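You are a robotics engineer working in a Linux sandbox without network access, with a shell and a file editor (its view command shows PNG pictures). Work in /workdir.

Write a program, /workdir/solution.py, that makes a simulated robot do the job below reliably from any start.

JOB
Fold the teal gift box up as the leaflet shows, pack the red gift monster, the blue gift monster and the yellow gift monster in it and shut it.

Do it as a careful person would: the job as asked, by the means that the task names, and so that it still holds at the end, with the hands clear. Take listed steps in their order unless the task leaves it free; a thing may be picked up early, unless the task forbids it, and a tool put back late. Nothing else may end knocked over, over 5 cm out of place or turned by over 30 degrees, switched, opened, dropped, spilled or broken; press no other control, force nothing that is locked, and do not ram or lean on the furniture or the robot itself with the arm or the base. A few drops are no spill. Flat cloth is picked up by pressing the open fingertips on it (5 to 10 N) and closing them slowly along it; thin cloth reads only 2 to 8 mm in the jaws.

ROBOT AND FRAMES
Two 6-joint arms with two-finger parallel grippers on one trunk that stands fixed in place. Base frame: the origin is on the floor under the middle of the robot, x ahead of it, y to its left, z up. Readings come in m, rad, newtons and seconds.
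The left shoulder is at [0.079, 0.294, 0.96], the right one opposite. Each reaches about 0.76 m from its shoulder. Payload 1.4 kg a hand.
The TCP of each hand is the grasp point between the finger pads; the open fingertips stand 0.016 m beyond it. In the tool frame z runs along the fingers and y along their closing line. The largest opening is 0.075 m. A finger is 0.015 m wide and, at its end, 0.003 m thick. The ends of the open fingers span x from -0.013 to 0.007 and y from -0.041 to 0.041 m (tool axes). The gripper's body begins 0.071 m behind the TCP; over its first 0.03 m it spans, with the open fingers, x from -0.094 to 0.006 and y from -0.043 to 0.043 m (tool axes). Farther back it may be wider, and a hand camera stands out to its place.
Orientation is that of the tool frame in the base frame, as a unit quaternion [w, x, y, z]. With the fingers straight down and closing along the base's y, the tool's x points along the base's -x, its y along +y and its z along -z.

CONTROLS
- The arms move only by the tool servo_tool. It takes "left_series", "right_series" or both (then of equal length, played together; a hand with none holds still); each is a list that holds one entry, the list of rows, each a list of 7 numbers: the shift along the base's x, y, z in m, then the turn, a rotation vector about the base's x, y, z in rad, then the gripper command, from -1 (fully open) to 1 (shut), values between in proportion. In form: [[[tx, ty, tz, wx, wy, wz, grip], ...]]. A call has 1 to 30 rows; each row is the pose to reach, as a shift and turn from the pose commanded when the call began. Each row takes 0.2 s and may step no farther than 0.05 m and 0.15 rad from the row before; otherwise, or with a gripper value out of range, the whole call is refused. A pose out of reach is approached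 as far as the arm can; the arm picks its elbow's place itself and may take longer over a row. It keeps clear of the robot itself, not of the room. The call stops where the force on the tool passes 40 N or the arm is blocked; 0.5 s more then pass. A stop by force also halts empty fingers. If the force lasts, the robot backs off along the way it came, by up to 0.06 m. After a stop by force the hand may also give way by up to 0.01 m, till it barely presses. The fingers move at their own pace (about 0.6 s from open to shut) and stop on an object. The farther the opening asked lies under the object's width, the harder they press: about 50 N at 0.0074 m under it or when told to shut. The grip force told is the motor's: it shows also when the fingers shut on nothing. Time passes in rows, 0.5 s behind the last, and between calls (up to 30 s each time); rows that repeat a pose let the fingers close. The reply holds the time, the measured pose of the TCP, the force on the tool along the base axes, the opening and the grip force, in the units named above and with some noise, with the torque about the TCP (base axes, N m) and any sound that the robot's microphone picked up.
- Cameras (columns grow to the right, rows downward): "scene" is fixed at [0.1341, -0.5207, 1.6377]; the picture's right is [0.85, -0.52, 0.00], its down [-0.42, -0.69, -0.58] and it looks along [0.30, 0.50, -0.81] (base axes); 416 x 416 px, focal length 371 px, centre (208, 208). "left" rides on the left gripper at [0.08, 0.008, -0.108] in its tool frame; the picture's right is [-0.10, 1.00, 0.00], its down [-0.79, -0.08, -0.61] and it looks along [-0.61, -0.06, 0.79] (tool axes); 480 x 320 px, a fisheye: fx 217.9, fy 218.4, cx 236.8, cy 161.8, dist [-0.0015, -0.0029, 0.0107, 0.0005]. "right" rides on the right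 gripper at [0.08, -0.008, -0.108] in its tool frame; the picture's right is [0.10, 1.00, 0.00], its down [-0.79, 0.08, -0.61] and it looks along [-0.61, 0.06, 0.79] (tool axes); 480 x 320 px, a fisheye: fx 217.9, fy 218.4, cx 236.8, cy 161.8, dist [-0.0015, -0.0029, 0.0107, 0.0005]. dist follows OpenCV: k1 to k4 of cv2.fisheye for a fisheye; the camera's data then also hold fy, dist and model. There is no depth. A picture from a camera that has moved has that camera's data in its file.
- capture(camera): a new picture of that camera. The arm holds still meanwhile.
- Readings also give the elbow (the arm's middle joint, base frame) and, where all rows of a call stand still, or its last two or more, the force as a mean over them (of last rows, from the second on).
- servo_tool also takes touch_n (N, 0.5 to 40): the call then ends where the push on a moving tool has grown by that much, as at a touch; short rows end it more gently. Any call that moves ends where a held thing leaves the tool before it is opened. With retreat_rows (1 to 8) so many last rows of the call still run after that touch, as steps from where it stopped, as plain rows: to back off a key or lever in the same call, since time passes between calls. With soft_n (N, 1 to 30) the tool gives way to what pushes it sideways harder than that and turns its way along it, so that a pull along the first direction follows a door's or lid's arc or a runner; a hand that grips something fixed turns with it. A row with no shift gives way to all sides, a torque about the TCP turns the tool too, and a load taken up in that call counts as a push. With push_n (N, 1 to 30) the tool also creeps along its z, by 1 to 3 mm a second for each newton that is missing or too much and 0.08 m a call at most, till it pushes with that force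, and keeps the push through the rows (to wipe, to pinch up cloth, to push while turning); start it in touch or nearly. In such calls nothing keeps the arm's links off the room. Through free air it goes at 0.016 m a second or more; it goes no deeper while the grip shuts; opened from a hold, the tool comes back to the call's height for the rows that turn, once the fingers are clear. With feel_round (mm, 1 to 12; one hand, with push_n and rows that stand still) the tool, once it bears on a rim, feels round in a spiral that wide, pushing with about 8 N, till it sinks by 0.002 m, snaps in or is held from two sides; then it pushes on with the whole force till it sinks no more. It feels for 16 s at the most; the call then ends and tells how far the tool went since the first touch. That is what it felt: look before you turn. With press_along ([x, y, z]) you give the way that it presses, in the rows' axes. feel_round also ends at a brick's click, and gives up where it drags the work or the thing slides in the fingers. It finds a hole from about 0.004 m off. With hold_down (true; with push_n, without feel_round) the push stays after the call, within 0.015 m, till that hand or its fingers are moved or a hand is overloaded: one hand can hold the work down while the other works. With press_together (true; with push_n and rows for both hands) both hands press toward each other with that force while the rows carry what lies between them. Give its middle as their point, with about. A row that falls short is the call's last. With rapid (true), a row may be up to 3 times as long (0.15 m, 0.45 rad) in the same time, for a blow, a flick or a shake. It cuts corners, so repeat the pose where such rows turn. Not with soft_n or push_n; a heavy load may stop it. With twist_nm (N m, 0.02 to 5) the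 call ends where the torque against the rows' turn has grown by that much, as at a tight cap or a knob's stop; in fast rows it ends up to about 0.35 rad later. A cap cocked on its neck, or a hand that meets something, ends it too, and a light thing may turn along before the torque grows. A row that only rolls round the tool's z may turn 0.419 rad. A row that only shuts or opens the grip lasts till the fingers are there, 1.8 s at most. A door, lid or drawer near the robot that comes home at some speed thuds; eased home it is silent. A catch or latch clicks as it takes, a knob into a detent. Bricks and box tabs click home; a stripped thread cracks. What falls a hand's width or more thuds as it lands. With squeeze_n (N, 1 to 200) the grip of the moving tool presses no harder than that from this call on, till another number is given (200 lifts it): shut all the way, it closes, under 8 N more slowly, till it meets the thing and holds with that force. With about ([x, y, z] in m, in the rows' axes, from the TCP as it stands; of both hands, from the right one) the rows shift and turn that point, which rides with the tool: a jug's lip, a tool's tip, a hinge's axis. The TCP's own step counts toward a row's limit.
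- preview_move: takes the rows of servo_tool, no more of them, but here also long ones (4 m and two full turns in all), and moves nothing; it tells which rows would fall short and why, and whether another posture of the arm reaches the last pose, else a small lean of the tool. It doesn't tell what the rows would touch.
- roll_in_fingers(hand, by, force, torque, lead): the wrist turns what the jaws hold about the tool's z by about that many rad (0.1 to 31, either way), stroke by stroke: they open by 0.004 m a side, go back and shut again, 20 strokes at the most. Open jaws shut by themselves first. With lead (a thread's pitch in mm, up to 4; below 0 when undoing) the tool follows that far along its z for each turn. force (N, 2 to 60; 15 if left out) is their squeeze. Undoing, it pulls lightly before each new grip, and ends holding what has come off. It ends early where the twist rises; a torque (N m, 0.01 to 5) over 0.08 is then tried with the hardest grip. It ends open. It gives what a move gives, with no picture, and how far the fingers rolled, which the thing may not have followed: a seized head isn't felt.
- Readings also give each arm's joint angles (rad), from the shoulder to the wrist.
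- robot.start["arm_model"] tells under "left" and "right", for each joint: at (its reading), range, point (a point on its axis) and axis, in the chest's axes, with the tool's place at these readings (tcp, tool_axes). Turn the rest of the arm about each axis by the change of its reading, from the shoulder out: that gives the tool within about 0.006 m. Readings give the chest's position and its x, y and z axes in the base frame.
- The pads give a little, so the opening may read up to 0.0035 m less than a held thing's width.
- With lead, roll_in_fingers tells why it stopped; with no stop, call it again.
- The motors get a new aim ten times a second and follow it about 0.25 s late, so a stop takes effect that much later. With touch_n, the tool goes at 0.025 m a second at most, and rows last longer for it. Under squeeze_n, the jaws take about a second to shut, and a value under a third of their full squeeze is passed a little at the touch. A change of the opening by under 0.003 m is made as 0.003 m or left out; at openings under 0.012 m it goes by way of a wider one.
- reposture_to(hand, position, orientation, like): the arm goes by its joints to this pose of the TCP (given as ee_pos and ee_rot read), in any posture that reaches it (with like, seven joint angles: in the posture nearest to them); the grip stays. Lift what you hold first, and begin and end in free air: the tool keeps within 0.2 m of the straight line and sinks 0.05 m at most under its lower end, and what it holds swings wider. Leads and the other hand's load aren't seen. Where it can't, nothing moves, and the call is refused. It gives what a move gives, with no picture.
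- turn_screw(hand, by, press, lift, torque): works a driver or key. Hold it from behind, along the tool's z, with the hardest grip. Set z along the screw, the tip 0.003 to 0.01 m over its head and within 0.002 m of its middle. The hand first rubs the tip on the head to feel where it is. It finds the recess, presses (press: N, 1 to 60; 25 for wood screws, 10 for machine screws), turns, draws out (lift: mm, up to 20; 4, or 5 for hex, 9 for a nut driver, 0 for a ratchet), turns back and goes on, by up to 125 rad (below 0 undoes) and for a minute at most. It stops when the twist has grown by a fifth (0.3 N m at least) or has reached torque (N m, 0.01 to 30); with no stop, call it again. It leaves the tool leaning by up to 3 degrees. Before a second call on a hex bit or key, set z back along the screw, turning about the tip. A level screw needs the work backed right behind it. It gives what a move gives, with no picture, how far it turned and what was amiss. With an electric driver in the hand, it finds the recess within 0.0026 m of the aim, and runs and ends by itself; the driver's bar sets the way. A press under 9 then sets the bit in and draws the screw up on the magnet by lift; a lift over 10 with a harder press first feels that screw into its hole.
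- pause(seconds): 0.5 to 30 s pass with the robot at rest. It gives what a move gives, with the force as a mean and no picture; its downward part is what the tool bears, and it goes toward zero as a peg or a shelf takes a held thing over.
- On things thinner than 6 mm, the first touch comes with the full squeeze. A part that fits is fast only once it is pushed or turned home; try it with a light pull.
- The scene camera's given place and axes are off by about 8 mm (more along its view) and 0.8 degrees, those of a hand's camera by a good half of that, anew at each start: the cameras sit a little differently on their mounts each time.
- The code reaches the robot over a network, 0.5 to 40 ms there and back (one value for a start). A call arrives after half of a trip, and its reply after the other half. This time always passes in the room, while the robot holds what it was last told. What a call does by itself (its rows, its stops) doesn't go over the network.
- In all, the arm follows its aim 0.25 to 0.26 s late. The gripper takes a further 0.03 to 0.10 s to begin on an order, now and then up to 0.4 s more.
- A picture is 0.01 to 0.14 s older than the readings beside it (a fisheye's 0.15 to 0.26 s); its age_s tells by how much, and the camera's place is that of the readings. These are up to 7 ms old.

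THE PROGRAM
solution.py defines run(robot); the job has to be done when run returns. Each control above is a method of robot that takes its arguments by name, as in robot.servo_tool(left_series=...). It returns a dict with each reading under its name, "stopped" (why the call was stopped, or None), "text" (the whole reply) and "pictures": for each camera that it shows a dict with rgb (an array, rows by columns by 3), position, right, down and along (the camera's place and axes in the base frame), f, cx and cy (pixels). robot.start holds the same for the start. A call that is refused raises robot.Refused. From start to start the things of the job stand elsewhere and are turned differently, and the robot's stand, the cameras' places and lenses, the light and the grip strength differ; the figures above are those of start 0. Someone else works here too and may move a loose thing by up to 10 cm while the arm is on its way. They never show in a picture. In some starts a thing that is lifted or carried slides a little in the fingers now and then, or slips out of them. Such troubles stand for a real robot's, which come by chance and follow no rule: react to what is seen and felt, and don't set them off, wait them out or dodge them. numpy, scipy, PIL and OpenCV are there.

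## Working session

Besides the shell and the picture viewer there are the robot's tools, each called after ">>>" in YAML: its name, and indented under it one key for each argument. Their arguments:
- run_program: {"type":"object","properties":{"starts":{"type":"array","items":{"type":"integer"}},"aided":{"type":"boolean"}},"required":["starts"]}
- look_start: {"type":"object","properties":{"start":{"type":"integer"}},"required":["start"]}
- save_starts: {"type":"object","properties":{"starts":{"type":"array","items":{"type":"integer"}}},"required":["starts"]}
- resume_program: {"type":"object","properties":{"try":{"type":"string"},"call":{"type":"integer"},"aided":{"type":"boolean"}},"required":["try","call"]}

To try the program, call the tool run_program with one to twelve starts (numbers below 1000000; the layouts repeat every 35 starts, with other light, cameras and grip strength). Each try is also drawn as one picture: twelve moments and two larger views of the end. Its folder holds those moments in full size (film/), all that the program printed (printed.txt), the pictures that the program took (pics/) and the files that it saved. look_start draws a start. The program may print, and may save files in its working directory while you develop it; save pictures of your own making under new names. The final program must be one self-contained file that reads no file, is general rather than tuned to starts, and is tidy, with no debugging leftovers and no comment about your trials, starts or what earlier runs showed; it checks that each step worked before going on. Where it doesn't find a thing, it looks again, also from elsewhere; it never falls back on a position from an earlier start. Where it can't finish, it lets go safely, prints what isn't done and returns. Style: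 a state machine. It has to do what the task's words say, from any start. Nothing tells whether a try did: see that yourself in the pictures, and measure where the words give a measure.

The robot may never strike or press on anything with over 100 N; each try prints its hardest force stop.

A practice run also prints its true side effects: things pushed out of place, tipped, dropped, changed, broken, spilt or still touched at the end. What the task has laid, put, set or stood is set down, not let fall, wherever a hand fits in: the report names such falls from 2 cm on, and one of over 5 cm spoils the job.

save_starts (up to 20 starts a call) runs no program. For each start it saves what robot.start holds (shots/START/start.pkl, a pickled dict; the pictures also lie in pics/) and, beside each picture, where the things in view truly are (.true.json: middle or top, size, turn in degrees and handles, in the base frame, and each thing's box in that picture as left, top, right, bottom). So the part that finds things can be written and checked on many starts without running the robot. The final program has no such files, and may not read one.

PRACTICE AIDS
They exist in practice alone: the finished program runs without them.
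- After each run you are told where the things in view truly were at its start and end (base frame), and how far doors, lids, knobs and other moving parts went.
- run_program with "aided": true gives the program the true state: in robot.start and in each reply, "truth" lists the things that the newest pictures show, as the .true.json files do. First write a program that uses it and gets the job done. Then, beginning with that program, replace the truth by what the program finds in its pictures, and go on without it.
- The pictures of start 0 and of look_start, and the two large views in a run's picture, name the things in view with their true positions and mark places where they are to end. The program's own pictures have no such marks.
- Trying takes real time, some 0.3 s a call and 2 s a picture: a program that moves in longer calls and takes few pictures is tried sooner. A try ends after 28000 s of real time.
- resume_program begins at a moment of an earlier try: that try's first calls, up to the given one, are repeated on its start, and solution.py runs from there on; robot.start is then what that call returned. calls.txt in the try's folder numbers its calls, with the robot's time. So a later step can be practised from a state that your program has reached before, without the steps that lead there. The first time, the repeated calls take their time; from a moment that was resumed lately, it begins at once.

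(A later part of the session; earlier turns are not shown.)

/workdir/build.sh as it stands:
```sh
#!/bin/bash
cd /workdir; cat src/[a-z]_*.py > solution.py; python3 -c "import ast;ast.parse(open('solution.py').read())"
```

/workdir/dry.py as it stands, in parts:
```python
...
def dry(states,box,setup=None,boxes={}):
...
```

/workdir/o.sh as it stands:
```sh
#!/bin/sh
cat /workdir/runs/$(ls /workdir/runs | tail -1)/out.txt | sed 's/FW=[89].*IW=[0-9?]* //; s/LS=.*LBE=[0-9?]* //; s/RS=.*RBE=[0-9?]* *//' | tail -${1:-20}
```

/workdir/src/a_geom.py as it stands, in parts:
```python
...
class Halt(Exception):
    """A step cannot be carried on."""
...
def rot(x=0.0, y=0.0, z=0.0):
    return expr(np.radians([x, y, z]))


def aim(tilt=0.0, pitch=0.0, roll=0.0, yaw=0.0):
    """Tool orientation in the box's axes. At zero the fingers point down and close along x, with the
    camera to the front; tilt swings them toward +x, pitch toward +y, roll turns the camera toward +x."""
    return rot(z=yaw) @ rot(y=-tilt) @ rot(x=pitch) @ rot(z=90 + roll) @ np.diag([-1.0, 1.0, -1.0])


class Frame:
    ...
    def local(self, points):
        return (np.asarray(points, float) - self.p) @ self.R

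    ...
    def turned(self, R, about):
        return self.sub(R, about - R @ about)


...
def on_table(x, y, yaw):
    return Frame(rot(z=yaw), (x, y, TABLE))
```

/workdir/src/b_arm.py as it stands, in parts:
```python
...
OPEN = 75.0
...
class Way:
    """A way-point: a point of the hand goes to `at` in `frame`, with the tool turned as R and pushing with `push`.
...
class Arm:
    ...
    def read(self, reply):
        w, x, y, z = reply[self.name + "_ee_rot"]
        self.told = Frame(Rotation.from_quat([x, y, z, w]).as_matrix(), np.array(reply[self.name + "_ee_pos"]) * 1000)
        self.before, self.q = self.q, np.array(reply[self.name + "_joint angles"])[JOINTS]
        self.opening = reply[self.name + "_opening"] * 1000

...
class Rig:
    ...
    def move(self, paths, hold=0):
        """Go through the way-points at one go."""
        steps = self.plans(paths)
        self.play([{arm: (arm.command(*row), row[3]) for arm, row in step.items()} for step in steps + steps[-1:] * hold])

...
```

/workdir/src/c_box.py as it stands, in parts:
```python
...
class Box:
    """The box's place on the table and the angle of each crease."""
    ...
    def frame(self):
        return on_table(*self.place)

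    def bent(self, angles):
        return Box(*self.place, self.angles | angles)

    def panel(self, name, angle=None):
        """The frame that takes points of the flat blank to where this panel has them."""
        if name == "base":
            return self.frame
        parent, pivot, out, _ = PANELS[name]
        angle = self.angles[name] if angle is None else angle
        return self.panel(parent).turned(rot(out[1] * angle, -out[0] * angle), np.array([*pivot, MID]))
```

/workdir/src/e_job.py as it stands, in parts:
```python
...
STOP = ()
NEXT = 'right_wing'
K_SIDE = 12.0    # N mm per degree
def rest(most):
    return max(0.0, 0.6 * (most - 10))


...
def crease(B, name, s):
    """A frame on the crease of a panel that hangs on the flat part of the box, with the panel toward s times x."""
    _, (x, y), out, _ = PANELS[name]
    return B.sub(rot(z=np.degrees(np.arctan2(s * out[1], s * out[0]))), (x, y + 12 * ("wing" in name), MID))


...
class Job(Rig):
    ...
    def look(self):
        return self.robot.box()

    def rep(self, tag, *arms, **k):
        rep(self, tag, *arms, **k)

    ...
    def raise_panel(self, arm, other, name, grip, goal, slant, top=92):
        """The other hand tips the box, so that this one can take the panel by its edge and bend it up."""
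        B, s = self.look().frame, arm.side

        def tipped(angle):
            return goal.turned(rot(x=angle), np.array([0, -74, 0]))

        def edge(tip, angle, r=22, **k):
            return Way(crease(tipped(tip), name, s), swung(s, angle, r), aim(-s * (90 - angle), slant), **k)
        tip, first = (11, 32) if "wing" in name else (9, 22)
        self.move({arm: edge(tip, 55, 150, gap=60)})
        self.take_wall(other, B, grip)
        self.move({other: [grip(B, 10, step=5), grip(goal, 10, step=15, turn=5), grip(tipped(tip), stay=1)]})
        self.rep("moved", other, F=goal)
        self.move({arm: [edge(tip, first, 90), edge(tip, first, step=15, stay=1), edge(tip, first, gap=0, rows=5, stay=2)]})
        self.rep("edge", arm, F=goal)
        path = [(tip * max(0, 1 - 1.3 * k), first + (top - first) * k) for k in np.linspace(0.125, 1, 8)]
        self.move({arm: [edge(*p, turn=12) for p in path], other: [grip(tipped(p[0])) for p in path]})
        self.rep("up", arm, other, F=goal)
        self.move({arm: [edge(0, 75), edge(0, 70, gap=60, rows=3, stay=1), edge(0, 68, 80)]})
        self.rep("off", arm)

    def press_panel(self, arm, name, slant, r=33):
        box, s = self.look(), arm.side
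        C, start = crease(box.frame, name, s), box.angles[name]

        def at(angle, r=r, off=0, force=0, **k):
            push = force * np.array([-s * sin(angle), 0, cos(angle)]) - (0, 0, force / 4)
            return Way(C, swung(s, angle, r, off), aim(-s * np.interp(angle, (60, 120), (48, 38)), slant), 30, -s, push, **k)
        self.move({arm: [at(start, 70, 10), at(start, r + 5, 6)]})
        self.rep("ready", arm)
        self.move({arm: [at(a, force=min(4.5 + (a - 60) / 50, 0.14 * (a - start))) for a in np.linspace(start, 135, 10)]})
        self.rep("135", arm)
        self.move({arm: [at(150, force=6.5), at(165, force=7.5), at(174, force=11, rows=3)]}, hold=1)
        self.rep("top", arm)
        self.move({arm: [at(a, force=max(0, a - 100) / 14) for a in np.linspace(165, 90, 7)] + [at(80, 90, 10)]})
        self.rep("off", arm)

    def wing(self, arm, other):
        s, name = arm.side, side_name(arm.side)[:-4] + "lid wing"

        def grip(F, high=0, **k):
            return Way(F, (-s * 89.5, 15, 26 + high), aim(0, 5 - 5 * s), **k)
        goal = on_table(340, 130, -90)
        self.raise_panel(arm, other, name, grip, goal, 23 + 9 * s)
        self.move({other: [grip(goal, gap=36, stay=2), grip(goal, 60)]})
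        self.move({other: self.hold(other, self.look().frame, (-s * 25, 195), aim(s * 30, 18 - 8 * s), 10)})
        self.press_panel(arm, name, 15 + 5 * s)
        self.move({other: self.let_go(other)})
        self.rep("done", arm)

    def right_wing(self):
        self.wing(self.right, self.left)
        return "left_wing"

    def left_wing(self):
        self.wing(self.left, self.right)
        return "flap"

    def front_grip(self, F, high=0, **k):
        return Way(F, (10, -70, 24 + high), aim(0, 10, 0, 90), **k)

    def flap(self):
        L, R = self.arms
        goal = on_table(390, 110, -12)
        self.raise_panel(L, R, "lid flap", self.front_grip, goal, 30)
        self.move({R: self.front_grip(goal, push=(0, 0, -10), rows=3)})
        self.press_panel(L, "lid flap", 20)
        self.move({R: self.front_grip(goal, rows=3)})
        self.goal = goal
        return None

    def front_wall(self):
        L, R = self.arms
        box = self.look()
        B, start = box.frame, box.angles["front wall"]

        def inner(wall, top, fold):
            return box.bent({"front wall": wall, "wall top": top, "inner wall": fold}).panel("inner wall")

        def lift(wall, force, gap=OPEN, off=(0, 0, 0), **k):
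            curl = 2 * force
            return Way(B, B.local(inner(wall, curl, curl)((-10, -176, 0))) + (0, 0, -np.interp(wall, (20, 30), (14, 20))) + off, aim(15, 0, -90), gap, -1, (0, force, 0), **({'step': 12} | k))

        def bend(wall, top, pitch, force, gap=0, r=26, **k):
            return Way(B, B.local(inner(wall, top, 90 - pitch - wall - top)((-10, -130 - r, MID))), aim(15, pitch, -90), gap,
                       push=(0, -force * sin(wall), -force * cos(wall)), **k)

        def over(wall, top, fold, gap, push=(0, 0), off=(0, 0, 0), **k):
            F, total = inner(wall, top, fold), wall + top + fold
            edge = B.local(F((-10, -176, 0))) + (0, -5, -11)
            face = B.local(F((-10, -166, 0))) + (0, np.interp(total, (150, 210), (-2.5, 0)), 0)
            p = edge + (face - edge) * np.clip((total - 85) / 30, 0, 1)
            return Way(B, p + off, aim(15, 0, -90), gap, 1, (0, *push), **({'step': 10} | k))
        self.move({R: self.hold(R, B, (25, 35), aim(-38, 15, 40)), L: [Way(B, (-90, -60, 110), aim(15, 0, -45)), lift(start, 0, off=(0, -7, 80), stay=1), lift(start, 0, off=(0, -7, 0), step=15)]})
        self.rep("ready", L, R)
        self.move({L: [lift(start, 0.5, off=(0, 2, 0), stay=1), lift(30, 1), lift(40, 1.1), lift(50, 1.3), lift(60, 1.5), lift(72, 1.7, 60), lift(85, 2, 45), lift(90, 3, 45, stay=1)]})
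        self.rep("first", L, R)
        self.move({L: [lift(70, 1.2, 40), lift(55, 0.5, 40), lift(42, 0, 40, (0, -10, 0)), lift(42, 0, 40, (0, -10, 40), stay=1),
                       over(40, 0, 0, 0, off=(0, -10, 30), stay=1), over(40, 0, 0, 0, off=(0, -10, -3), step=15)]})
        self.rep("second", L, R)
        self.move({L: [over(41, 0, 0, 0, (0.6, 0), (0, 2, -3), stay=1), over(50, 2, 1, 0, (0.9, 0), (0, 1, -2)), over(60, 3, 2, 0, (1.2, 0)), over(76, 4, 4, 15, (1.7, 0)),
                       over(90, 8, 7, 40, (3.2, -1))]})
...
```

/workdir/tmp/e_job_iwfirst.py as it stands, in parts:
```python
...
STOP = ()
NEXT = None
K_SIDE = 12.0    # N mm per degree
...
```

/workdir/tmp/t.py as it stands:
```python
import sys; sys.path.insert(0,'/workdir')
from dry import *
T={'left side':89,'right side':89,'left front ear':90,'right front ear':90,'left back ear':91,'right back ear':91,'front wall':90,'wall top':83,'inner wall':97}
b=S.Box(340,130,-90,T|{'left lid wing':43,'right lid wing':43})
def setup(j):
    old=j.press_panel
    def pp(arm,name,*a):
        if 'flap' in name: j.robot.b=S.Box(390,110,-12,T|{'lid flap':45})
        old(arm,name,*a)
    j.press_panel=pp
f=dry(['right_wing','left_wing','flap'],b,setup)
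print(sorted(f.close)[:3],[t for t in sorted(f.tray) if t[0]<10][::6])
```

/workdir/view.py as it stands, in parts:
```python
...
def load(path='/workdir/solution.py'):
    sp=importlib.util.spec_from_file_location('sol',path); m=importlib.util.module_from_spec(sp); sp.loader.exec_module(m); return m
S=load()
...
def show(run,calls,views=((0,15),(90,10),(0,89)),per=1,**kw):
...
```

>>> resume_program:
  try: "049_start13"
  call: 84
  aided: true

```text
start 13: the program ran to its end; ended at 245 s after 21 calls; force stops 0; side effects: gift pack lid is still touched; picture: runs/054_start13/film.png
truly, at the start (base frame, m): teal gift box middle [0.441, 0.059, 0.741], turned -70.0 degrees; gift monster middle [0.573, -0.158, 0.76], turned -166.0 degrees; teal gift box inside top [0.442, 0.059, 0.743], turned -70.0 degrees; gift monster middle [0.593, -0.237, 0.759], turned -166.0 degrees; gift monster middle [0.613, -0.314, 0.76], turned -166.0 degrees; teal gift box inner wall middle [0.296, 0.005, 0.741], turned to -0.0 degrees (shut 90.0, open 0.0); teal gift box wall top middle [0.322, 0.015, 0.741], turned to -0.0 degrees (shut 90.0, open 0.0); teal gift box left front ear middle [0.308, 0.131, 0.741], turned to -0.0 degrees (shut 90.0, open 0.0); teal gift box front wall middle [0.348, 0.025, 0.741], turned to -0.0 degrees (shut 90.0, open 0.0); teal gift box right front ear middle [0.386, -0.082, 0.741], turned to -0.0 degrees (shut 90.0, open 0.0); teal gift box left side middle [0.401, 0.165, 0.741], turned to 0.0 degrees (shut 90.0, open 0.0); teal gift box right side middle [0.48, -0.048, 0.741], turned to 0.0 degrees (shut 90.0, open 0.0); gift tray middle [0.593, -0.236, 0.745], turned -166.0 degrees; teal gift box left back ear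 middle [0.494, 0.199, 0.741], turned to 0.0 degrees (shut 90.0, open 0.0); teal gift box back wall middle [0.533, 0.093, 0.741], turned to -0.0 degrees (shut 90.0, open 0.0); teal gift box right back ear middle [0.572, -0.014, 0.741], turned to 0.0 degrees (shut 90.0, open 0.0)
truly, at the end (base frame, m): teal gift box middle [0.346, 0.131, 0.742], turned -90.0 degrees; gift monster middle [0.573, -0.158, 0.76], turned -166.0 degrees; teal gift box inside top [0.348, 0.131, 0.743], turned -90.0 degrees; gift monster middle [0.593, -0.237, 0.759], turned -166.0 degrees; gift monster middle [0.613, -0.314, 0.76], turned -166.0 degrees; teal gift box lid middle [0.538, 0.131, 0.741], turned to 0.0 degrees (shut 90.0, open 0.0); teal gift box right lid wing middle [0.541, 0.048, 0.76], turned to 95.1 degrees (shut 90.0, open 0.0); teal gift box back wall middle [0.445, 0.131, 0.742], turned to -0.0 degrees (shut 90.0, open 0.0); teal gift box left lid wing middle [0.541, 0.234, 0.741], turned to 0.0 degrees (shut 90.0, open 0.0); teal gift box lid flap middle [0.627, 0.131, 0.742], turned to 0.6 degrees (shut 90.0, open 0.0); teal gift box right back ear middle [0.416, 0.069, 0.766], turned to 91.1 degrees (shut 90.0, open 0.0); teal gift box left back ear middle [0.416, 0.192, 0.765], turned to 91.4 degrees (shut 90.0, open 0.0); teal gift box right side middle [0.346, 0.042, 0.766], turned to 89.9 degrees (shut 90.0, open 0.0); teal gift box left side middle [0.346, 0.219, 0.766], turned to 91.0 degrees (shut 90.0, open 0.0); teal gift box inner wall middle [0.279, 0.131, 0.767], turned to 96.5 degrees (shut 90.0, open 0.0); teal gift box wall top middle [0.275, 0.131, 0.791], turned to 82.6 degrees (shut 90.0, open 0.0)
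truly, parts that move: teal gift box inner wall turns from 90 (shut) to 0 (open) degrees: -0 at the start, -0 to 96.5 on the way, 96.5 at the end; teal gift box wall top turns from 90 (shut) to 0 (open) degrees: -0 at the start, -0 to 82.7 on the way, 82.6 at the end; teal gift box left front ear turns from 90 (shut) to 0 (open) degrees: -0 at the start, -0 to -0 on the way, -0 at the end; teal gift box front wall turns from 90 (shut) to 0 (open) degrees: -0 at the start, -0 to 89.5 on the way, 89.5 at the end; teal gift box right front ear turns from 90 (shut) to 0 (open) degrees: -0 at the start, -0 to -0 on the way, -0 at the end; teal gift box left side turns from 90 (shut) to 0 (open) degrees: 0 at the start, 0 to 91.6 on the way, 91 at the end; teal gift box right side turns from 90 (shut) to 0 (open) degrees: 0 at the start, 0 to 89.9 on the way, 89.9 at the end; teal gift box left back ear turns from 90 (shut) to 0 (open) degrees: 0 at the start, 0 to 91.4 on the way, 91.4 at the end
```

```bash
cd /workdir && ./o.sh 40
```

```text
resume (0.0, '/workdir/runs/049_start13/ck_84_183.10.pkl')
drift [np.float64(0.006000000000000005), np.float64(0.0)]
== right_wing after call 84 t=183.1
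 86 taken: L tip(-94 13 24) err(1 -2 -2) F(-0 0 0) g2.0 | box [408 138 741] -84 t0 
 87 moved: L tip(-93 4 40) err(-3 -4 -2) F(0 0 1) g2.0 | box [336 132 752] -90 t10 
 88 edge: R tip(105 197 61) err(2 2 -4) F(0 -1 1) g2.6 | box [338 132 755] -90 t11 BW=-2 RLW=29
 89 up: R tip(78 209 27) err(-6 7 3) F(1 -1 0) g2.6 L tip(-95 15 27) err(-5 -0 1) F(1 -0 -1) g2.0 | box [345 135 742] -89 t1 RLW=89
 90 off: R tip(118 209 85) err(1 6 9) F(-0 -0 -1) g60.1 | box [340 133 743] -90 t0 RLW=44
 93 ready: R tip(113 198 19) err(6 -4 -15) F(0 -1 3) g30.4 | box [340 133 742] -90 t0 RLW=44
 94 135: R tip(51 200 20) err(1 -2 -14) F(-3 -1 -3) g30.4 | box [340 133 742] -90 t0 RLW=164
 95 top: R tip(51 200 12) err(11 -2 -2) F(-5 1 -15) g30.0 | box [340 133 742] -90 t0 RLW=172
 96 off: R tip(99 208 111) err(-0 5 12) F(0 -1 -0) g30.4 | box [340 133 742] -90 t0 RLW=95
 97 done: R tip(101 203 108) err(1 1 9) F(-1 0 -0) g30.4 | box [340 133 742] -90 t0 RLW=95
== left_wing after call 97 t=220.9
 99 taken: R tip(90 8 22) err(-2 -6 -4) F(0 1 0) g2.0 | box [341 135 742] -90 t0 RLW=95
100 moved: R tip(91 3 38) err(1 -5 -5) F(-0 1 0) g2.0 | box [339 126 754] -90 t10 RLW=95
101 edge: L tip(-107 193 56) err(-3 -1 -9) F(1 -0 -0) g0.0 | box [341 125 753] -91 t11 BW=-3 LID=-3 RLW=95?
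102 up: L tip(-79 201 19) err(5 -1 -5) F(-1 -1 3) g0.0 R tip(90 13 24) err(0 -2 -2) F(0 0 1) g2.0 | box [345 129 742] -90 t1 RLW=95
103 off: L tip(-115 207 83) err(1 9 8) F(-0 -1 -0) g59.7 | box [344 129 742] -90 t1 RLW=95?
   ODD 105 stopped in row 16 (right hand): the arm was blocked (hand on something outside); the commanded pose is now the measured one {'stops so far': 1, 'stopped in row 16 (right hand)': 'the arm was blocked (hand on something outside); the commanded pose is now the measured one'}
 move was cut short ({trouble})")
<run_path>.Halt: the move was cut short (stopped in row 16 (right hand): the arm was blocked (hand on something outside); the commanded pose is now the measured one)

105 box [346 131 742] -90 t0 RLW=95
```

```bash
cd /workdir && cat > tmp/t3.py <<'E'
import sys; sys.path.insert(0,'/workdir')
from view import *
show('054_start13',[101,105],views=((0,10),(90,10),(0,89)),centre=(0,170,60))
log=pickle.load(open('runs/054_start13/log.pkl','rb'))
for l in log[-2:]: print(l['n'],{k:v for k,v in l['r'].items() if k.startswith('right')},np.degrees(l['arms']['right']['goal']).round())
E
python3 tmp/t3.py
```

```text
104 {'right_ee_pos': [0.355, 0.0499, 0.8493], 'right_ee_rot': [0.117, -0.017, 0.993, 0.011], 'right_wrist_force': [-0.6, 0.1, -0.2], 'right_wrist_torque': [0.0, -0.07, -0.01], 'right_opening': 0.036, 'right_finger_force': 0.0, 'right_joint angles': [0.86, 0.752, 0.0, 1.293, 0.923, 1.731, 0.813], 'right_elbow': [0.191, -0.1481, 1.153], "right joints allow a turn about the tool's z of": [1.222, -2.967]} [49. 44. 74. 54. 99. 47.]
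105 {'right_ee_pos': [0.5304, 0.107, 0.7615], 'right_ee_rot': [0.228, 0.048, 0.937, 0.258], 'right_wrist_force': [-0.9, -1.5, 3.9], 'right_wrist_torque': [-0.03, 0.05, -0.02], 'right_opening': 0.0, 'right_finger_force': 39.4, 'right_joint angles': [0.637, 1.161, 0.0, 1.072, 0.211, 1.468, 0.775], 'right_elbow': [0.271, -0.144, 1.065], "right joints allow a turn about the tool's z of": [1.222, -2.793]} [37. 67. 60. 13. 85. 44.]
```

View /workdir/tmp/a.png

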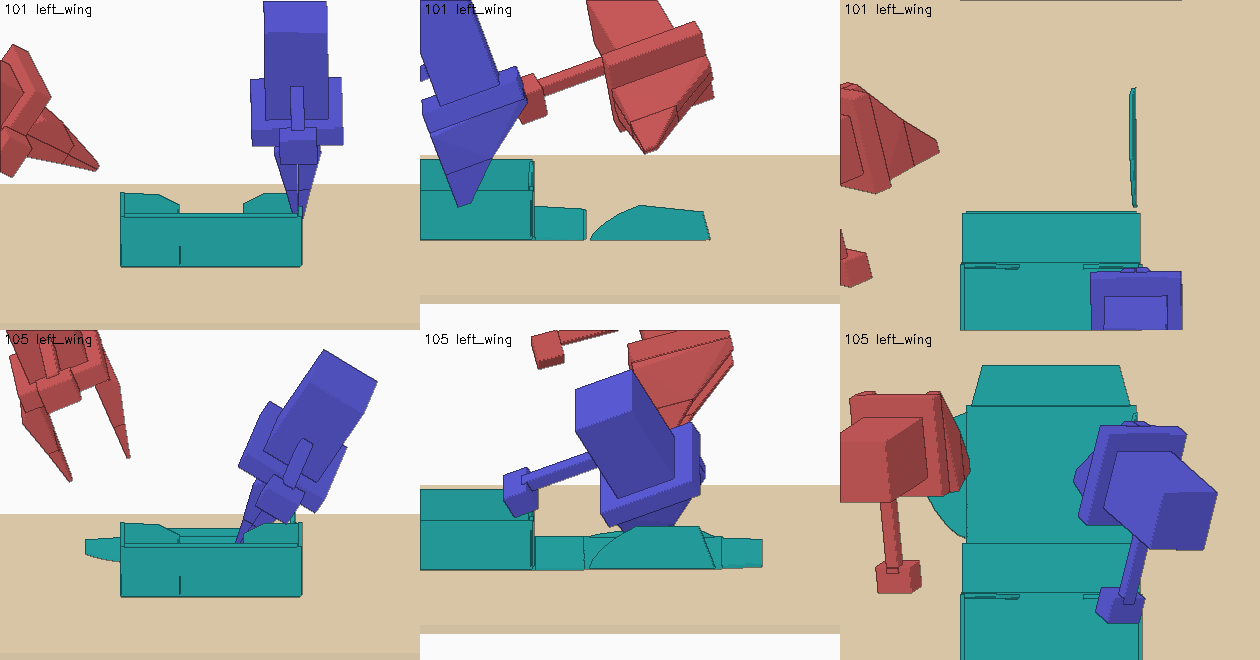

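```bash
cd /workdir && python3 - <<'E'
p='src/e_job.py'; s=open(p).read()
s=s.replace('''        tip, first = (11, 32) if "wing" in name else (9, 22)''','''
        def under(out, low, **k):
            return Way(crease(tipped(tip), name, s), (s * out, 0, -low), aim(-s * (90 - first), slant), 60, -s, **k)
        tip, first = (14, 30) if "wing" in name else (12, 16)''')
s=s.replace('''        self.move({arm: [edge(tip, first, 90), edge(tip, first, step=15, stay=1), edge(tip, first, gap=0, rows=5, stay=2)]})
''','''        self.move({arm: [under(75, 20, stay=1), under(22, 26, step=15, stay=1), edge(tip, first, gap=0, finger=-s, rows=5, stay=2)]})
''')
s=s.replace("aim(s * 30, 18 - 8 * s), 10)","aim(s * (26 - 4 * s), 12 - 4 * s), 8)")
s=s.replace('''        self.wing(self.right, self.left)
        return "left_wing"''','''        self.wing(self.right, self.left)
        return "flap"''').replace('''        self.wing(self.left, self.right)
        return "flap"''','''        self.wing(self.left, self.right)
        return "right_wing"''').replace("NEXT = 'right_wing'","NEXT = 'left_wing'")
open(p,'w').write(s)
E
sh build.sh; sed -i "s/\['right_wing','left_wing','flap'\]/['left_wing','right_wing','flap']/" tmp/t.py; python3 tmp/t.py | head -2
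```

```text
time 96 closest (50, 2, 0, '135') tray (16, 'right', 6, '135') table (42, 'right', 6, 'moved')
[(50, 2, 0, '135'), (50, 2, 0, '135'), (51, 2, 0, '135')] []
```

>>> resume_program:
  try: "049_start13"
  call: 84
  aided: true

```text
start 13: the program ran to its end; ended at 277 s after 34 calls; force stops 1, the hardest at 40 N; side effects: gift pack front is still touched; gift pack inner is still touched; gift pack flap is still touched; picture: runs/055_start13/film.png
truly, at the start (base frame, m): teal gift box middle [0.441, 0.059, 0.741], turned -70.0 degrees; gift monster middle [0.573, -0.158, 0.76], turned -166.0 degrees; teal gift box inside top [0.442, 0.059, 0.743], turned -70.0 degrees; gift monster middle [0.593, -0.237, 0.759], turned -166.0 degrees; gift monster middle [0.613, -0.314, 0.76], turned -166.0 degrees; teal gift box inner wall middle [0.296, 0.005, 0.741], turned to -0.0 degrees (shut 90.0, open 0.0); teal gift box wall top middle [0.322, 0.015, 0.741], turned to -0.0 degrees (shut 90.0, open 0.0); teal gift box left front ear middle [0.308, 0.131, 0.741], turned to -0.0 degrees (shut 90.0, open 0.0); teal gift box front wall middle [0.348, 0.025, 0.741], turned to -0.0 degrees (shut 90.0, open 0.0); teal gift box right front ear middle [0.386, -0.082, 0.741], turned to -0.0 degrees (shut 90.0, open 0.0); teal gift box left side middle [0.401, 0.165, 0.741], turned to 0.0 degrees (shut 90.0, open 0.0); teal gift box right side middle [0.48, -0.048, 0.741], turned to 0.0 degrees (shut 90.0, open 0.0); gift tray middle [0.593, -0.236, 0.745], turned -166.0 degrees; teal gift box left back ear middle [0.494, 0.199, 0.741], turned to 0.0 degrees (shut 90.0, open 0.0); teal gift box back wall middle [0.533, 0.093,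 0.741], turned to -0.0 degrees (shut 90.0, open 0.0); teal gift box right back ear middle [0.572, -0.014, 0.741], turned to 0.0 degrees (shut 90.0, open 0.0)
truly, at the end (base frame, m): teal gift box middle [0.392, 0.107, 0.741], turned -17.0 degrees; gift monster middle [0.573, -0.158, 0.76], turned -166.0 degrees; teal gift box inside top [0.392, 0.109, 0.743], turned -17.0 degrees; gift monster middle [0.593, -0.237, 0.759], turned -166.0 degrees; gift monster middle [0.613, -0.314, 0.76], turned -166.0 degrees; teal gift box inner wall middle [0.372, 0.043, 0.767], turned to 98.4 degrees (shut 90.0, open 0.0); teal gift box front wall middle [0.37, 0.037, 0.766], turned to 90.4 degrees (shut 90.0, open 0.0); teal gift box wall top middle [0.371, 0.04, 0.791], turned to 82.1 degrees (shut 90.0, open 0.0); teal gift box lid flap middle [0.475, 0.376, 0.742], turned to 0.6 degrees (shut 90.0, open 0.0); teal gift box right side middle [0.476, 0.081, 0.766], turned to 91.5 degrees (shut 90.0, open 0.0); teal gift box lid middle [0.449, 0.291, 0.742], turned to -0.0 degrees (shut 90.0, open 0.0); teal gift box left side middle [0.307, 0.134, 0.766], turned to 90.3 degrees (shut 90.0, open 0.0); teal gift box right lid wing middle [0.529, 0.269, 0.76], turned to 94.9 degrees (shut 90.0, open 0.0); teal gift box left lid wing middle [0.37, 0.319, 0.76], turned to 94.2 degrees (shut 90.0, open 0.0); teal gift box right back ear middle [0.471, 0.156, 0.765], turned to 91.1 degrees (shut 90.0, open 0.0); teal gift box left back ear middle [0.354, 0.193, 0.766], turned to 91.2 degrees (shut 90.0, open 0.0)
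truly, parts that move: teal gift box inner wall turns from 90 (shut) to 0 (open) degrees: -0 at the start, -0 to 98.5 on the way, 98.4 at the end; teal gift box wall top turns from 90 (shut) to 0 (open) degrees: -0 at the start, -0 to 82.7 on the way, 82.1 at the end; teal gift box left front ear turns from 90 (shut) to 0 (open) degrees: -0 at the start, -0 to -0 on the way, -0 at the end; teal gift box front wall turns from 90 (shut) to 0 (open) degrees: -0 at the start, -0 to 90.4 on the way, 90.4 at the end; teal gift box right front ear turns from 90 (shut) to 0 (open) degrees: -0 at the start, -0 to -0 on the way, -0 at the end; teal gift box left side turns from 90 (shut) to 0 (open) degrees: 0 at the start, 0 to 91.6 on the way, 90.3 at the end; teal gift box right side turns from 90 (shut) to 0 (open) degrees: 0 at the start, 0 to 91.6 on the way, 91.5 at the end; teal gift box left back ear turns from 90 (shut) to 0 (open) degrees: 0 at the start, 0 to 91.4 on the way, 91.2 at the end
```

```bash
cd /workdir && ./o.sh 40
```

```text
resume (0.0, '/workdir/runs/049_start13/ck_84_183.10.pkl')
drift [np.float64(0.006000000000000005), np.float64(0.0)]
== left_wing after call 84 t=183.1
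 86 taken: R tip(89 8 15) err(3 -5 -11) F(0 0 3) g2.0 | box [411 141 742] -83 t0 
 87 moved: R tip(92 2 42) err(2 -4 -4) F(-0 1 0) g2.0 | box [336 125 764] -90 t14 
 88 edge: L tip(-100 191 79) err(4 0 -0) F(-1 -0 -1) g2.0 | box [339 128 767] -90 t15 LLW=27 
 89 up: L tip(-80 204 20) err(3 2 -3) F(-1 -1 1) g2.0 R tip(93 12 21) err(4 -3 -5) F(0 0 2) g2.0 | box [344 126 749] -91 t1 LLW=88 
 90 off: L tip(-118 208 81) err(0 6 5) F(-0 -1 0) g59.7 | box [341 126 749] -90 t1 LLW=44 
 93 ready: L tip(-112 198 36) err(-6 -4 2) F(2 1 -0) g29.7 | box [342 128 742] -90 t0 LLW=43 
 94 135: L tip(-50 198 20) err(-1 -4 -14) F(3 -2 -2) g30.0 | box [342 128 741] -90 t0 LLW=164 
 95 top: L tip(-48 196 11) err(-8 -6 -3) F(3 1 -13) g29.0 | box [342 128 742] -90 t0 LLW=172 
 96 off: L tip(-103 209 103) err(-3 6 5) F(1 -0 -1) g29.7 | box [342 128 742] -90 t0 LLW=94 
 97 done: L tip(-103 204 105) err(-4 2 6) F(2 1 -2) g29.7 | box [342 128 742] -90 t0 LLW=94 
== right_wing after call 97 t=217.9
 99 taken: L tip(-91 12 22) err(-3 -3 -4) F(0 0 3) g2.0 | box [342 129 741] -90 t0 LLW=94 
100 moved: L tip(-93 2 45) err(-3 -3 -2) F(0 0 1) g2.0 | box [334 133 759] -90 t13 LLW=94 
101 edge: R tip(102 186 75) err(-2 -5 -4) F(1 -1 1) g2.0 | box [333 130 763] -91 t14 LLW=94? RLW=27
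102 up: R tip(78 203 19) err(-5 1 -5) F(2 -3 5) g2.0 L tip(-94 14 23) err(-4 -1 -3) F(1 -0 1) g2.0 | box [344 133 743] -89 t1 LID=2 LLW=94 RLW=89
103 off: R tip(108 212 85) err(-1 6 9) F(-0 -0 -1) g60.1 | box [338 128 745] -91 t1 LLW=94? RLW=44
106 ready: R tip(115 195 19) err(8 -7 -15) F(1 -1 3) g30.4 | box [337 128 742] -91 t0 LLW=94 RLW=44
107 135: R tip(47 200 23) err(-2 -2 -11) F(-3 -1 -5) g30.4 | box [337 128 741] -91 t0 LLW=94 RLW=160
108 top: R tip(47 199 12) err(6 -3 -1) F(-4 2 -15) g29.7 | box [337 128 742] -91 t0 LLW=94 RLW=172
109 off: R tip(98 209 109) err(-1 7 9) F(0 -1 -0) g30.4 | box [337 128 742] -91 t0 LLW=94 RLW=95
110 done: R tip(100 205 105) err(0 2 6) F(-1 0 -1) g30.4 | box [337 128 742] -91 t0 LLW=94 RLW=95
== flap after call 110 t=250.7
112 taken: R tip(11 -67 18) err(1 -4 -6) F(0 0 0) g8.6 | box [330 128 742] -91 t0 LLW=94 RLW=95
113 moved: R tip(5 -82 19) err(-4 -7 -5) F(0 0 1) g8.6 | box [387  99 754] -19 t9 LLW=94 RLW=95?
114 edge: L tip(-4 277 77) err(-4 4 -4) F(2 -2 -1) g0.0 | box [392  96 754] -20 t9 LLW=94 RLW=95
115 up: L tip(-4 258 19) err(-4 -2 -4) F(0 0 -0) g0.0 R tip(9 -71 20) err(-1 -1 -4) F(-0 -0 1) g8.6 | box [393 109 744] -17 t1 LLW=94 RLW=95
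116 off: L tip(-23 294 79) err(5 2 4) F(-2 -0 2) g60.4 | box [393 108 744] -17 t1 LLW=94 RLW=95
   ODD 118 stopped in row 6 (left hand): the force on the tool passed its limit at 40 N (the readings are from after the stop); the commanded pose is now the measured one {'stops so far': '1, the hardest at 40 N', 'stopped in row 6 (left hand)': 'the force on the tool passed its limit at 40 N (the readings are from after the stop); the commanded pose is now the measured one'}
un_path>.Halt: the move was cut short (stopped in row 6 (left hand): the force on the tool passed its limit at 40 N (the readings are from after the stop); the commanded pose is now the measured one)

118 box [392 107 741] -17 t0 LLW=94 RLW=95
```

```bash
cd /workdir && python3 - <<'E'
p='src/e_job.py'; s=open(p).read()
s=s.replace("aim(-s * (90 - first), slant), 60, -s, **k)","aim(-s * (90 - first), slant), OPEN, -s, **k)")
s=s.replace("else (12, 16)","else (19, 14)").replace("under(75, 20, stay=1), under(22, 26, step=15, stay=1)","under(75, 26, stay=1), under(22, 32, step=15, stay=1)")
s=s.replace('''        self.rep("edge", arm, F=goal)
''','''        self.rep("edge", arm, F=goal)
        if arm.opening < 1:
            raise Halt("missed")
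''').replace("NEXT = 'left_wing'","NEXT = None")
open(p,'w').write(s)
E
sh build.sh; python3 tmp/t.py | head -2
```

```text
time 97 closest (50, 2, 0, '135') tray (16, 'right', 6, '135') table (43, 'right', 6, 'moved')
[(50, 2, 0, '135'), (50, 2, 0, '135'), (51, 2, 0, '135')] []
```

>>> resume_program:
  try: "055_start13"
  call: 110
  aided: true

```text
start 13: the program ran to its end; ended at 284 s after 11 calls; force stops 0; side effects: gift pack front is still touched; gift pack inner is still touched; gift pack lid is still touched; gift pack flap is still touched; picture: runs/056_start13/film.png
truly, at the start (base frame, m): teal gift box middle [0.441, 0.059, 0.741], turned -70.0 degrees; gift monster middle [0.573, -0.158, 0.76], turned -166.0 degrees; teal gift box inside top [0.442, 0.059, 0.743], turned -70.0 degrees; gift monster middle [0.593, -0.237, 0.759], turned -166.0 degrees; gift monster middle [0.613, -0.314, 0.76], turned -166.0 degrees; teal gift box inner wall middle [0.296, 0.005, 0.741], turned to -0.0 degrees (shut 90.0, open 0.0); teal gift box wall top middle [0.322, 0.015, 0.741], turned to -0.0 degrees (shut 90.0, open 0.0); teal gift box left front ear middle [0.308, 0.131, 0.741], turned to -0.0 degrees (shut 90.0, open 0.0); teal gift box front wall middle [0.348, 0.025, 0.741], turned to -0.0 degrees (shut 90.0, open 0.0); teal gift box right front ear middle [0.386, -0.082, 0.741], turned to -0.0 degrees (shut 90.0, open 0.0); teal gift box left side middle [0.401, 0.165, 0.741], turned to 0.0 degrees (shut 90.0, open 0.0); teal gift box right side middle [0.48, -0.048, 0.741], turned to 0.0 degrees (shut 90.0, open 0.0); gift tray middle [0.593, -0.236, 0.745], turned -166.0 degrees; teal gift box left back ear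 middle [0.494, 0.199, 0.741], turned to 0.0 degrees (shut 90.0, open 0.0); teal gift box back wall middle [0.533, 0.093, 0.741], turned to -0.0 degrees (shut 90.0, open 0.0); teal gift box right back ear middle [0.572, -0.014, 0.741], turned to 0.0 degrees (shut 90.0, open 0.0)
truly, at the end (base frame, m): teal gift box middle [0.392, 0.101, 0.741], turned -17.0 degrees; gift monster middle [0.573, -0.158, 0.76], turned -166.0 degrees; teal gift box inside top [0.393, 0.102, 0.743], turned -17.0 degrees; gift monster middle [0.593, -0.237, 0.759], turned -166.0 degrees; gift monster middle [0.613, -0.314, 0.76], turned -166.0 degrees; teal gift box inner wall middle [0.372, 0.036, 0.767], turned to 98.2 degrees (shut 90.0, open 0.0); teal gift box front wall middle [0.37, 0.03, 0.766], turned to 90.5 degrees (shut 90.0, open 0.0); teal gift box lid flap middle [0.472, 0.355, 0.8], turned to 43.4 degrees (shut 90.0, open 0.0); teal gift box wall top middle [0.371, 0.034, 0.791], turned to 82.4 degrees (shut 90.0, open 0.0); teal gift box lid middle [0.449, 0.282, 0.765], turned to 6.4 degrees (shut 90.0, open 0.0); teal gift box right lid wing middle [0.528, 0.255, 0.784], turned to 94.9 degrees (shut 90.0, open 0.0); teal gift box right side middle [0.477, 0.074, 0.766], turned to 91.5 degrees (shut 90.0, open 0.0); teal gift box left lid wing middle [0.369, 0.305, 0.784], turned to 94.2 degrees (shut 90.0, open 0.0); teal gift box left side middle [0.307, 0.127, 0.766], turned to 90.3 degrees (shut 90.0, open 0.0); teal gift box right back ear middle [0.471, 0.149, 0.765], turned to 91.1 degrees (shut 90.0, open 0.0); teal gift box back wall middle [0.422, 0.195, 0.745], turned to 8.0 degrees (shut 90.0, open 0.0)
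truly, parts that move: teal gift box inner wall turns from 90 (shut) to 0 (open) degrees: -0 at the start, -0 to 98.6 on the way, 98.2 at the end; teal gift box wall top turns from 90 (shut) to 0 (open) degrees: -0 at the start, -0 to 82.8 on the way, 82.4 at the end; teal gift box left front ear turns from 90 (shut) to 0 (open) degrees: -0 at the start, -0 to -0 on the way, -0 at the end; teal gift box front wall turns from 90 (shut) to 0 (open) degrees: -0 at the start, -0 to 90.5 on the way, 90.5 at the end; teal gift box right front ear turns from 90 (shut) to 0 (open) degrees: -0 at the start, -0 to -0 on the way, -0 at the end; teal gift box left side turns from 90 (shut) to 0 (open) degrees: 0 at the start, 0 to 91.6 on the way, 90.3 at the end; teal gift box right side turns from 90 (shut) to 0 (open) degrees: 0 at the start, 0 to 91.6 on the way, 91.5 at the end; teal gift box left back ear turns from 90 (shut) to 0 (open) degrees: 0 at the start, 0 to 91.4 on the way, 91.2 at the end
```

```bash
cd /workdir && ./o.sh 40
```

```text
resume (0.0, '/workdir/runs/055_start13/ck_110_250.70.pkl')
drift [np.float64(0.0), np.float64(0.0)]
== flap after call 110 t=250.7
112 taken: R tip(11 -68 19) err(0 -4 -5) F(0 0 -0) g8.6 | box [331 129 742] -91 t0 LLW=94 RLW=95
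113 moved: R tip(5 -84 20) err(-5 -6 -4) F(0 0 1) g8.6 | box [387  98 764] -20 t16 LLW=94 RLW=95?
114 edge: L tip(-2 259 119) err(-2 -2 -4) F(-0 0 1) g2.3 | box [387 102 766] -20 t17 LID=3 LF=11 LLW=94 RLW=95
115 up: L tip(4 258 25) err(4 -1 1) F(-1 1 -2) g2.3 R tip(12 -79 23) err(3 -9 -2) F(-0 1 2) g8.6 | box [394  99 746] -19 t2 LID=2 LF=89 LLW=94 RLW=95
116 off: L tip(-30 302 78) err(4 5 2) F(-1 -1 0) g60.1 | box [392 102 745] -18 t2 LF=43 LLW=94 RLW=95
118 ready: L tip(2 289 34) err(2 6 -0) F(-0 -1 -0) g30.0 | box [394 103 741] -18 t0 LF=43 LLW=94 RLW=95
119 135: L tip(-6 230 20) err(-10 1 -13) F(1 -5 -4) g30.4 | box [392 100 741] -17 t0 BW=6 LID=7 LF=46 LLW=94 RLW=95
120 top: L tip(-6 232 7) err(-11 12 -6) F(3 -5 -16) g31.4 | box [392 100 741] -17 t0 LID=12 LF=49 LLW=94 RLW=95
   ODD 121 stopped in row 7 (left hand): the held thing left the tool; the commanded pose is now the measured one {'stopped in row 7 (left hand)': 'the held thing left the tool; the commanded pose is now the measured one'}

    raise Halt(f"the move was cut short ({trouble})")
<run_path>.Halt: the move was cut short (stopped in row 7 (left hand): the held thing left the tool; the commanded pose is now the measured one)

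121 box [392 101 741] -17 t0 BW=8 LID=6 LF=43 LLW=94 RLW=95
```

```bash
cd /workdir && python3 - <<'E'
p='src/e_job.py'; s=open(p).read()
a=s.index("        path = [(tip * max(0"); b=s.index("    def press_panel")
s=s[:a]+'''        path = [(tip * max(0, 1 - (a - first) / 48), a) for a in np.linspace(first, top, int((top - first) / 8) + 1)[1:]]
        self.move({arm: [edge(*p, turn=12) for p in path], other: [grip(tipped(p[0])) for p in path]})
        self.rep("up", arm, other, F=goal)
        free = rest(top) + 22
        self.move({arm: [edge(0, a) for a in np.linspace(top, free + 5, 4)[1:]] + [edge(0, free, gap=60, rows=3, stay=1), edge(0, free, 80)]})
        self.rep("off", arm)

'''+s[b:]
a=s.index("    def flap(self):"); b=s.index("    def front_wall(self):")
s=s[:a]+'''    def flap(self):
        L, R = self.arms
        self.goal = on_table(390, 110, -12)
        self.raise_panel(L, R, "lid flap", self.front_grip, self.goal, 30, 130)
        return "back_wall"

    def on_lid(self, box, wall, lid, d=122, off=0, force=0, drag=0, B=None, **k):
        """The left fingertips on the outside of the lid, d from its crease."""
        F = box.bent({"back wall": wall, "lid": lid}).panel("lid")
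        at, push = box.frame.local(F((0, 123 + d, -off))), box.frame.R.T @ F.R @ (0, -drag, force)
        return Way(B or box.frame, at, aim(np.interp(wall + lid, (40, 90, 160), (82, 60, 35)), np.interp(wall + lid, (40, 120), (38, 20)), 0, -90), 0, push=push, **k)

    def back_wall(self):
        L, R = self.arms
        box = self.look()

        def tipped(angle, B=box.frame):
            return B.turned(rot(x=angle), np.array([0, -74, 0]))

        def lid(tip, wall, **k):
            way = self.on_lid(box, wall, 0, B=tipped(tip), **k)
            way.R = self.on_lid(box, wall + tip, 0).R
            return way
        self.move({L: lid(20, 0, d=190, off=-40)})
        self.move({R: self.front_grip(tipped(20, self.goal), turn=4), L: lid(20, 0, d=190, off=40)})
        self.move({L: lid(20, 0, d=118, off=30)})
        self.rep("under", L, R)
        path = [(max(0, 20 - a / 2), a) for a in np.linspace(0, 92, 12)]
        self.move({L: [lid(*p, force=0.2 + p[1] / 80) for p in path], R: [self.front_grip(tipped(p[0], self.goal)) for p in path]})
        self.rep("up", L, R)
        self.move({L: [lid(0, a, force=max(0, a - 45) / 50) for a in np.linspace(85, 30, 7)]})
        self.rep("down", L, R)
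        return "shut"

    def shut(self):
        L, R = self.arms
        box = self.look()
        self.move({L: [self.on_lid(box, a, 0, force=max(0, a - 35) / 45) for a in np.linspace(38, 90, 7)]
                   + [self.on_lid(box, 90, a, 122 - a / 3, force=1.6, drag=a / 20) for a in (7, 14, 21)]})
        self.rep("leaning", L, R)
        self.move({R: [self.front_grip(self.goal, gap=30, stay=2), self.front_grip(self.goal, 50), Way(box.frame, (10, -130, 75), aim(-45, 10, 0, -90) @ rot(z=180), 0)]})
        self.rep("free", L, R)
        self.move({L: [self.on_lid(box, 90, a, 115 - (a - 21) / 3, force=1.7, drag=1.3) for a in np.linspace(28, 66, 7)]})
        self.rep("low", L, R)
        return "tuck"

    def tuck(self):
        L, R = self.arms
        box = self.look()

        def steer(y, z, force=0, **k):
            return Way(box.frame, (10, y, z), aim(-45, 10, 0, -90) @ rot(z=180), 0, push=(0, force, 0), **k)
        self.move({R: [steer(-100, 74, stay=1), steer(-78, 76, 0.5, step=8), steer(-62, 73, 2.5, step=5)], L: self.on_lid(box, 88, 68, 100, force=2, drag=1.5)})
        self.rep("bent", L, R)
        self.move({R: steer(-61, 60, 2.8, rows=4), L: self.on_lid(box, 88, 80, 100, force=3, drag=1.5, rows=4)})
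        self.rep("in", L, R)
        self.move({R: steer(-110, 70, rows=3)})
        self.rep("off", L, R)
        for force in 5, 9, 14:
            self.move({L: self.on_lid(box, 90, 90, 100, force=force, drag=-force / 3, rows=3)}, hold=1)
            self.rep(f"press {force}", L)
        self.move({L: [self.on_lid(box, 90, 90, 100, rows=3), self.on_lid(box, 90, 90, 100, 90)]}, hold=5)
        self.rep("clear", L)
        return None

'''+s[b:]
open(p,'w').write(s)
E
sh build.sh; cat > tmp/t.py <<'E'
import sys; sys.path.insert(0,'/workdir')
from dry import *
T={'left side':89,'right side':89,'left front ear':90,'right front ear':90,'left back ear':91,'right back ear':91,'front wall':90,'wall top':83,'inner wall':97,'left lid wing':94,'right lid wing':94}
b=S.Box(340,130,-90,T); c=S.Box(392,102,-17,T|{'lid flap':70})
f=dry(['flap','back_wall','shut','tuck'],b,boxes={'back_wall':c,'shut':c.bent({'back wall':38})})
print(sorted(f.close)[:3])
E
python3 tmp/t.py
```

```text
time 54 closest (36, 2, 2, 'bent') tray (35, 'left', 4, 'edge') table (45, 'left', 4, 'edge')
[(36, 2, 2, 'bent'), (39, 2, 2, 'bent'), (41, 2, 2, 'bent')]
```

>>> resume_program:
  try: "055_start13"
  call: 110
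  aided: true

```text
start 13: the program ran to its end; ended at 290 s after 12 calls; force stops 0; side effects: gift pack front is still touched; gift pack inner is still touched; gift pack lid is still touched; gift pack flap is still touched; picture: runs/057_start13/film.png
truly, at the start (base frame, m): teal gift box middle [0.441, 0.059, 0.741], turned -70.0 degrees; gift monster middle [0.573, -0.158, 0.76], turned -166.0 degrees; teal gift box inside top [0.442, 0.059, 0.743], turned -70.0 degrees; gift monster middle [0.593, -0.237, 0.759], turned -166.0 degrees; gift monster middle [0.613, -0.314, 0.76], turned -166.0 degrees; teal gift box inner wall middle [0.296, 0.005, 0.741], turned to -0.0 degrees (shut 90.0, open 0.0); teal gift box wall top middle [0.322, 0.015, 0.741], turned to -0.0 degrees (shut 90.0, open 0.0); teal gift box left front ear middle [0.308, 0.131, 0.741], turned to -0.0 degrees (shut 90.0, open 0.0); teal gift box front wall middle [0.348, 0.025, 0.741], turned to -0.0 degrees (shut 90.0, open 0.0); teal gift box right front ear middle [0.386, -0.082, 0.741], turned to -0.0 degrees (shut 90.0, open 0.0); teal gift box left side middle [0.401, 0.165, 0.741], turned to 0.0 degrees (shut 90.0, open 0.0); teal gift box right side middle [0.48, -0.048, 0.741], turned to 0.0 degrees (shut 90.0, open 0.0); gift tray middle [0.593, -0.236, 0.745], turned -166.0 degrees; teal gift box left back ear middle [0.494, 0.199, 0.741], turned to 0.0 degrees (shut 90.0, open 0.0); teal gift box back wall middle [0.533, 0.093, 0.741], turned to -0.0 degrees (shut 90.0, open 0.0); teal gift box right back ear middle [0.572, -0.014, 0.741], turned to 0.0 degrees (shut 90.0, open 0.0)
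truly, at the end (base frame, m): teal gift box middle [0.393, 0.104, 0.744], turned -16.0 degrees; gift monster middle [0.573, -0.158, 0.76], turned -166.0 degrees; teal gift box inside top [0.394, 0.106, 0.745], turned -16.0 degrees; gift monster middle [0.593, -0.237, 0.759], turned -166.0 degrees; gift monster middle [0.613, -0.314, 0.76], turned -166.0 degrees; teal gift box inner wall middle [0.375, 0.04, 0.771], turned to 99.2 degrees (shut 90.0, open 0.0); teal gift box front wall middle [0.373, 0.034, 0.77], turned to 90.2 degrees (shut 90.0, open 0.0); teal gift box wall top middle [0.374, 0.037, 0.795], turned to 81.3 degrees (shut 90.0, open 0.0); teal gift box lid flap middle [0.41, 0.151, 0.937], turned to 65.4 degrees (shut 90.0, open 0.0); teal gift box lid middle [0.415, 0.173, 0.861], turned to 5.3 degrees (shut 90.0, open 0.0); teal gift box right lid wing middle [0.489, 0.132, 0.862], turned to 94.9 degrees (shut 90.0, open 0.0); teal gift box right side middle [0.478, 0.079, 0.767], turned to 91.4 degrees (shut 90.0, open 0.0); teal gift box left lid wing middle [0.33, 0.179, 0.864], turned to 94.2 degrees (shut 90.0, open 0.0); teal gift box left side middle [0.308, 0.13, 0.77], turned to 90.3 degrees (shut 90.0, open 0.0); teal gift box back wall middle [0.415, 0.176, 0.767], turned to 88.8 degrees (shut 90.0, open 0.0); teal gift box right back ear middle [0.472, 0.154, 0.766], turned to 91.1 degrees (shut 90.0, open 0.0)
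truly, parts that move: teal gift box inner wall turns from 90 (shut) to 0 (open) degrees: -0 at the start, -0 to 99.2 on the way, 99.2 at the end; teal gift box wall top turns from 90 (shut) to 0 (open) degrees: -0 at the start, -0 to 82.7 on the way, 81.3 at the end; teal gift box left front ear turns from 90 (shut) to 0 (open) degrees: -0 at the start, -0 to -0 on the way, -0 at the end; teal gift box front wall turns from 90 (shut) to 0 (open) degrees: -0 at the start, -0 to 90.3 on the way, 90.2 at the end; teal gift box right front ear turns from 90 (shut) to 0 (open) degrees: -0 at the start, -0 to -0 on the way, -0 at the end; teal gift box left side turns from 90 (shut) to 0 (open) degrees: 0 at the start, 0 to 90.4 on the way, 90.3 at the end; teal gift box right side turns from 90 (shut) to 0 (open) degrees: 0 at the start, 0 to 91.5 on the way, 91.4 at the end; teal gift box left back ear turns from 90 (shut) to 0 (open) degrees: 0 at the start, 0 to 91.3 on the way, 91.2 at the end
```

```bash
cd /workdir && ./o.sh 40 | sed 's/LLW=9.?* RLW=9.?*//'
```

```text
resume (0.0, '/workdir/runs/055_start13/ck_110_250.70.pkl')
drift [np.float64(0.0), np.float64(0.0)]
== flap after call 110 t=250.7
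112 taken: R tip(11 -67 19) err(1 -5 -5) F(-0 0 -0) g8.6 | box [329 128 742] -91 t0 
113 moved: R tip(6 -85 20) err(-3 -6 -4) F(-0 0 1) g8.6 | box [388  98 764] -20 t16 
114 edge: L tip(-0 259 120) err(-0 -1 -2) F(0 0 -0) g2.3 | box [388 102 767] -20 t18 LID=3 LF=10 
115 up: L tip(-4 242 13) err(-4 -4 -4) F(-1 -0 3) g2.3 R tip(16 -81 23) err(6 -11 -1) F(-1 2 0) g8.6 | box [397  95 744] -18 t2 BW=2 LF=128 
116 off: L tip(-24 266 85) err(6 3 4) F(-1 -1 1) g59.7 | box [395 100 744] -17 t2 BW=2 LF=65 
== back_wall after call 116 t=276.1
119 under: L tip(-4 230 76) err(-3 -5 -4) F(1 1 -0) g0.0 R tip(16 -69 22) err(-2 -3 -1) F(0 1 -0) g8.6 | box [388 100 767] -19 t18 LF=65 
   ODD 120 None {'the right forearm leant on something, up to 7 N': ''}
120 up: L tip(6 79 169) err(3 13 -4) F(1 -7 -2) g0.0 R tip(14 -69 21) err(2 -4 -3) F(-0 1 -0) g8.6 | box [393 105 744] -17 t1 BW=86 LID=10 LF=65 
121 down: L tip(1 218 72) err(-2 -1 -13) F(0 0 1) g0.0 R tip(13 -69 21) err(2 -4 -3) F(-0 1 -1) g8.6 | box [393 105 744] -17 t1 BW=34 LF=65 
== shut after call 121 t=287.9
   ODD 122 None {'left hand out of reach, approached as far as the arm can': 'row 9 (row 9: the arm would meet the other arm; short by 0.006 m and 0.017 rad)', 'the right forearm leant on something, up to 8 N': ''}
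^^^^^^
  File "solution.py", line 305, in send
    raise Halt(f"the move was cut short ({trouble})")
<run_path>.Halt: the move was cut short (left hand out of reach, approached as far as the arm can)

122 box [393 104 744] -16 t1 BW=89 LID=5 LF=65 
```

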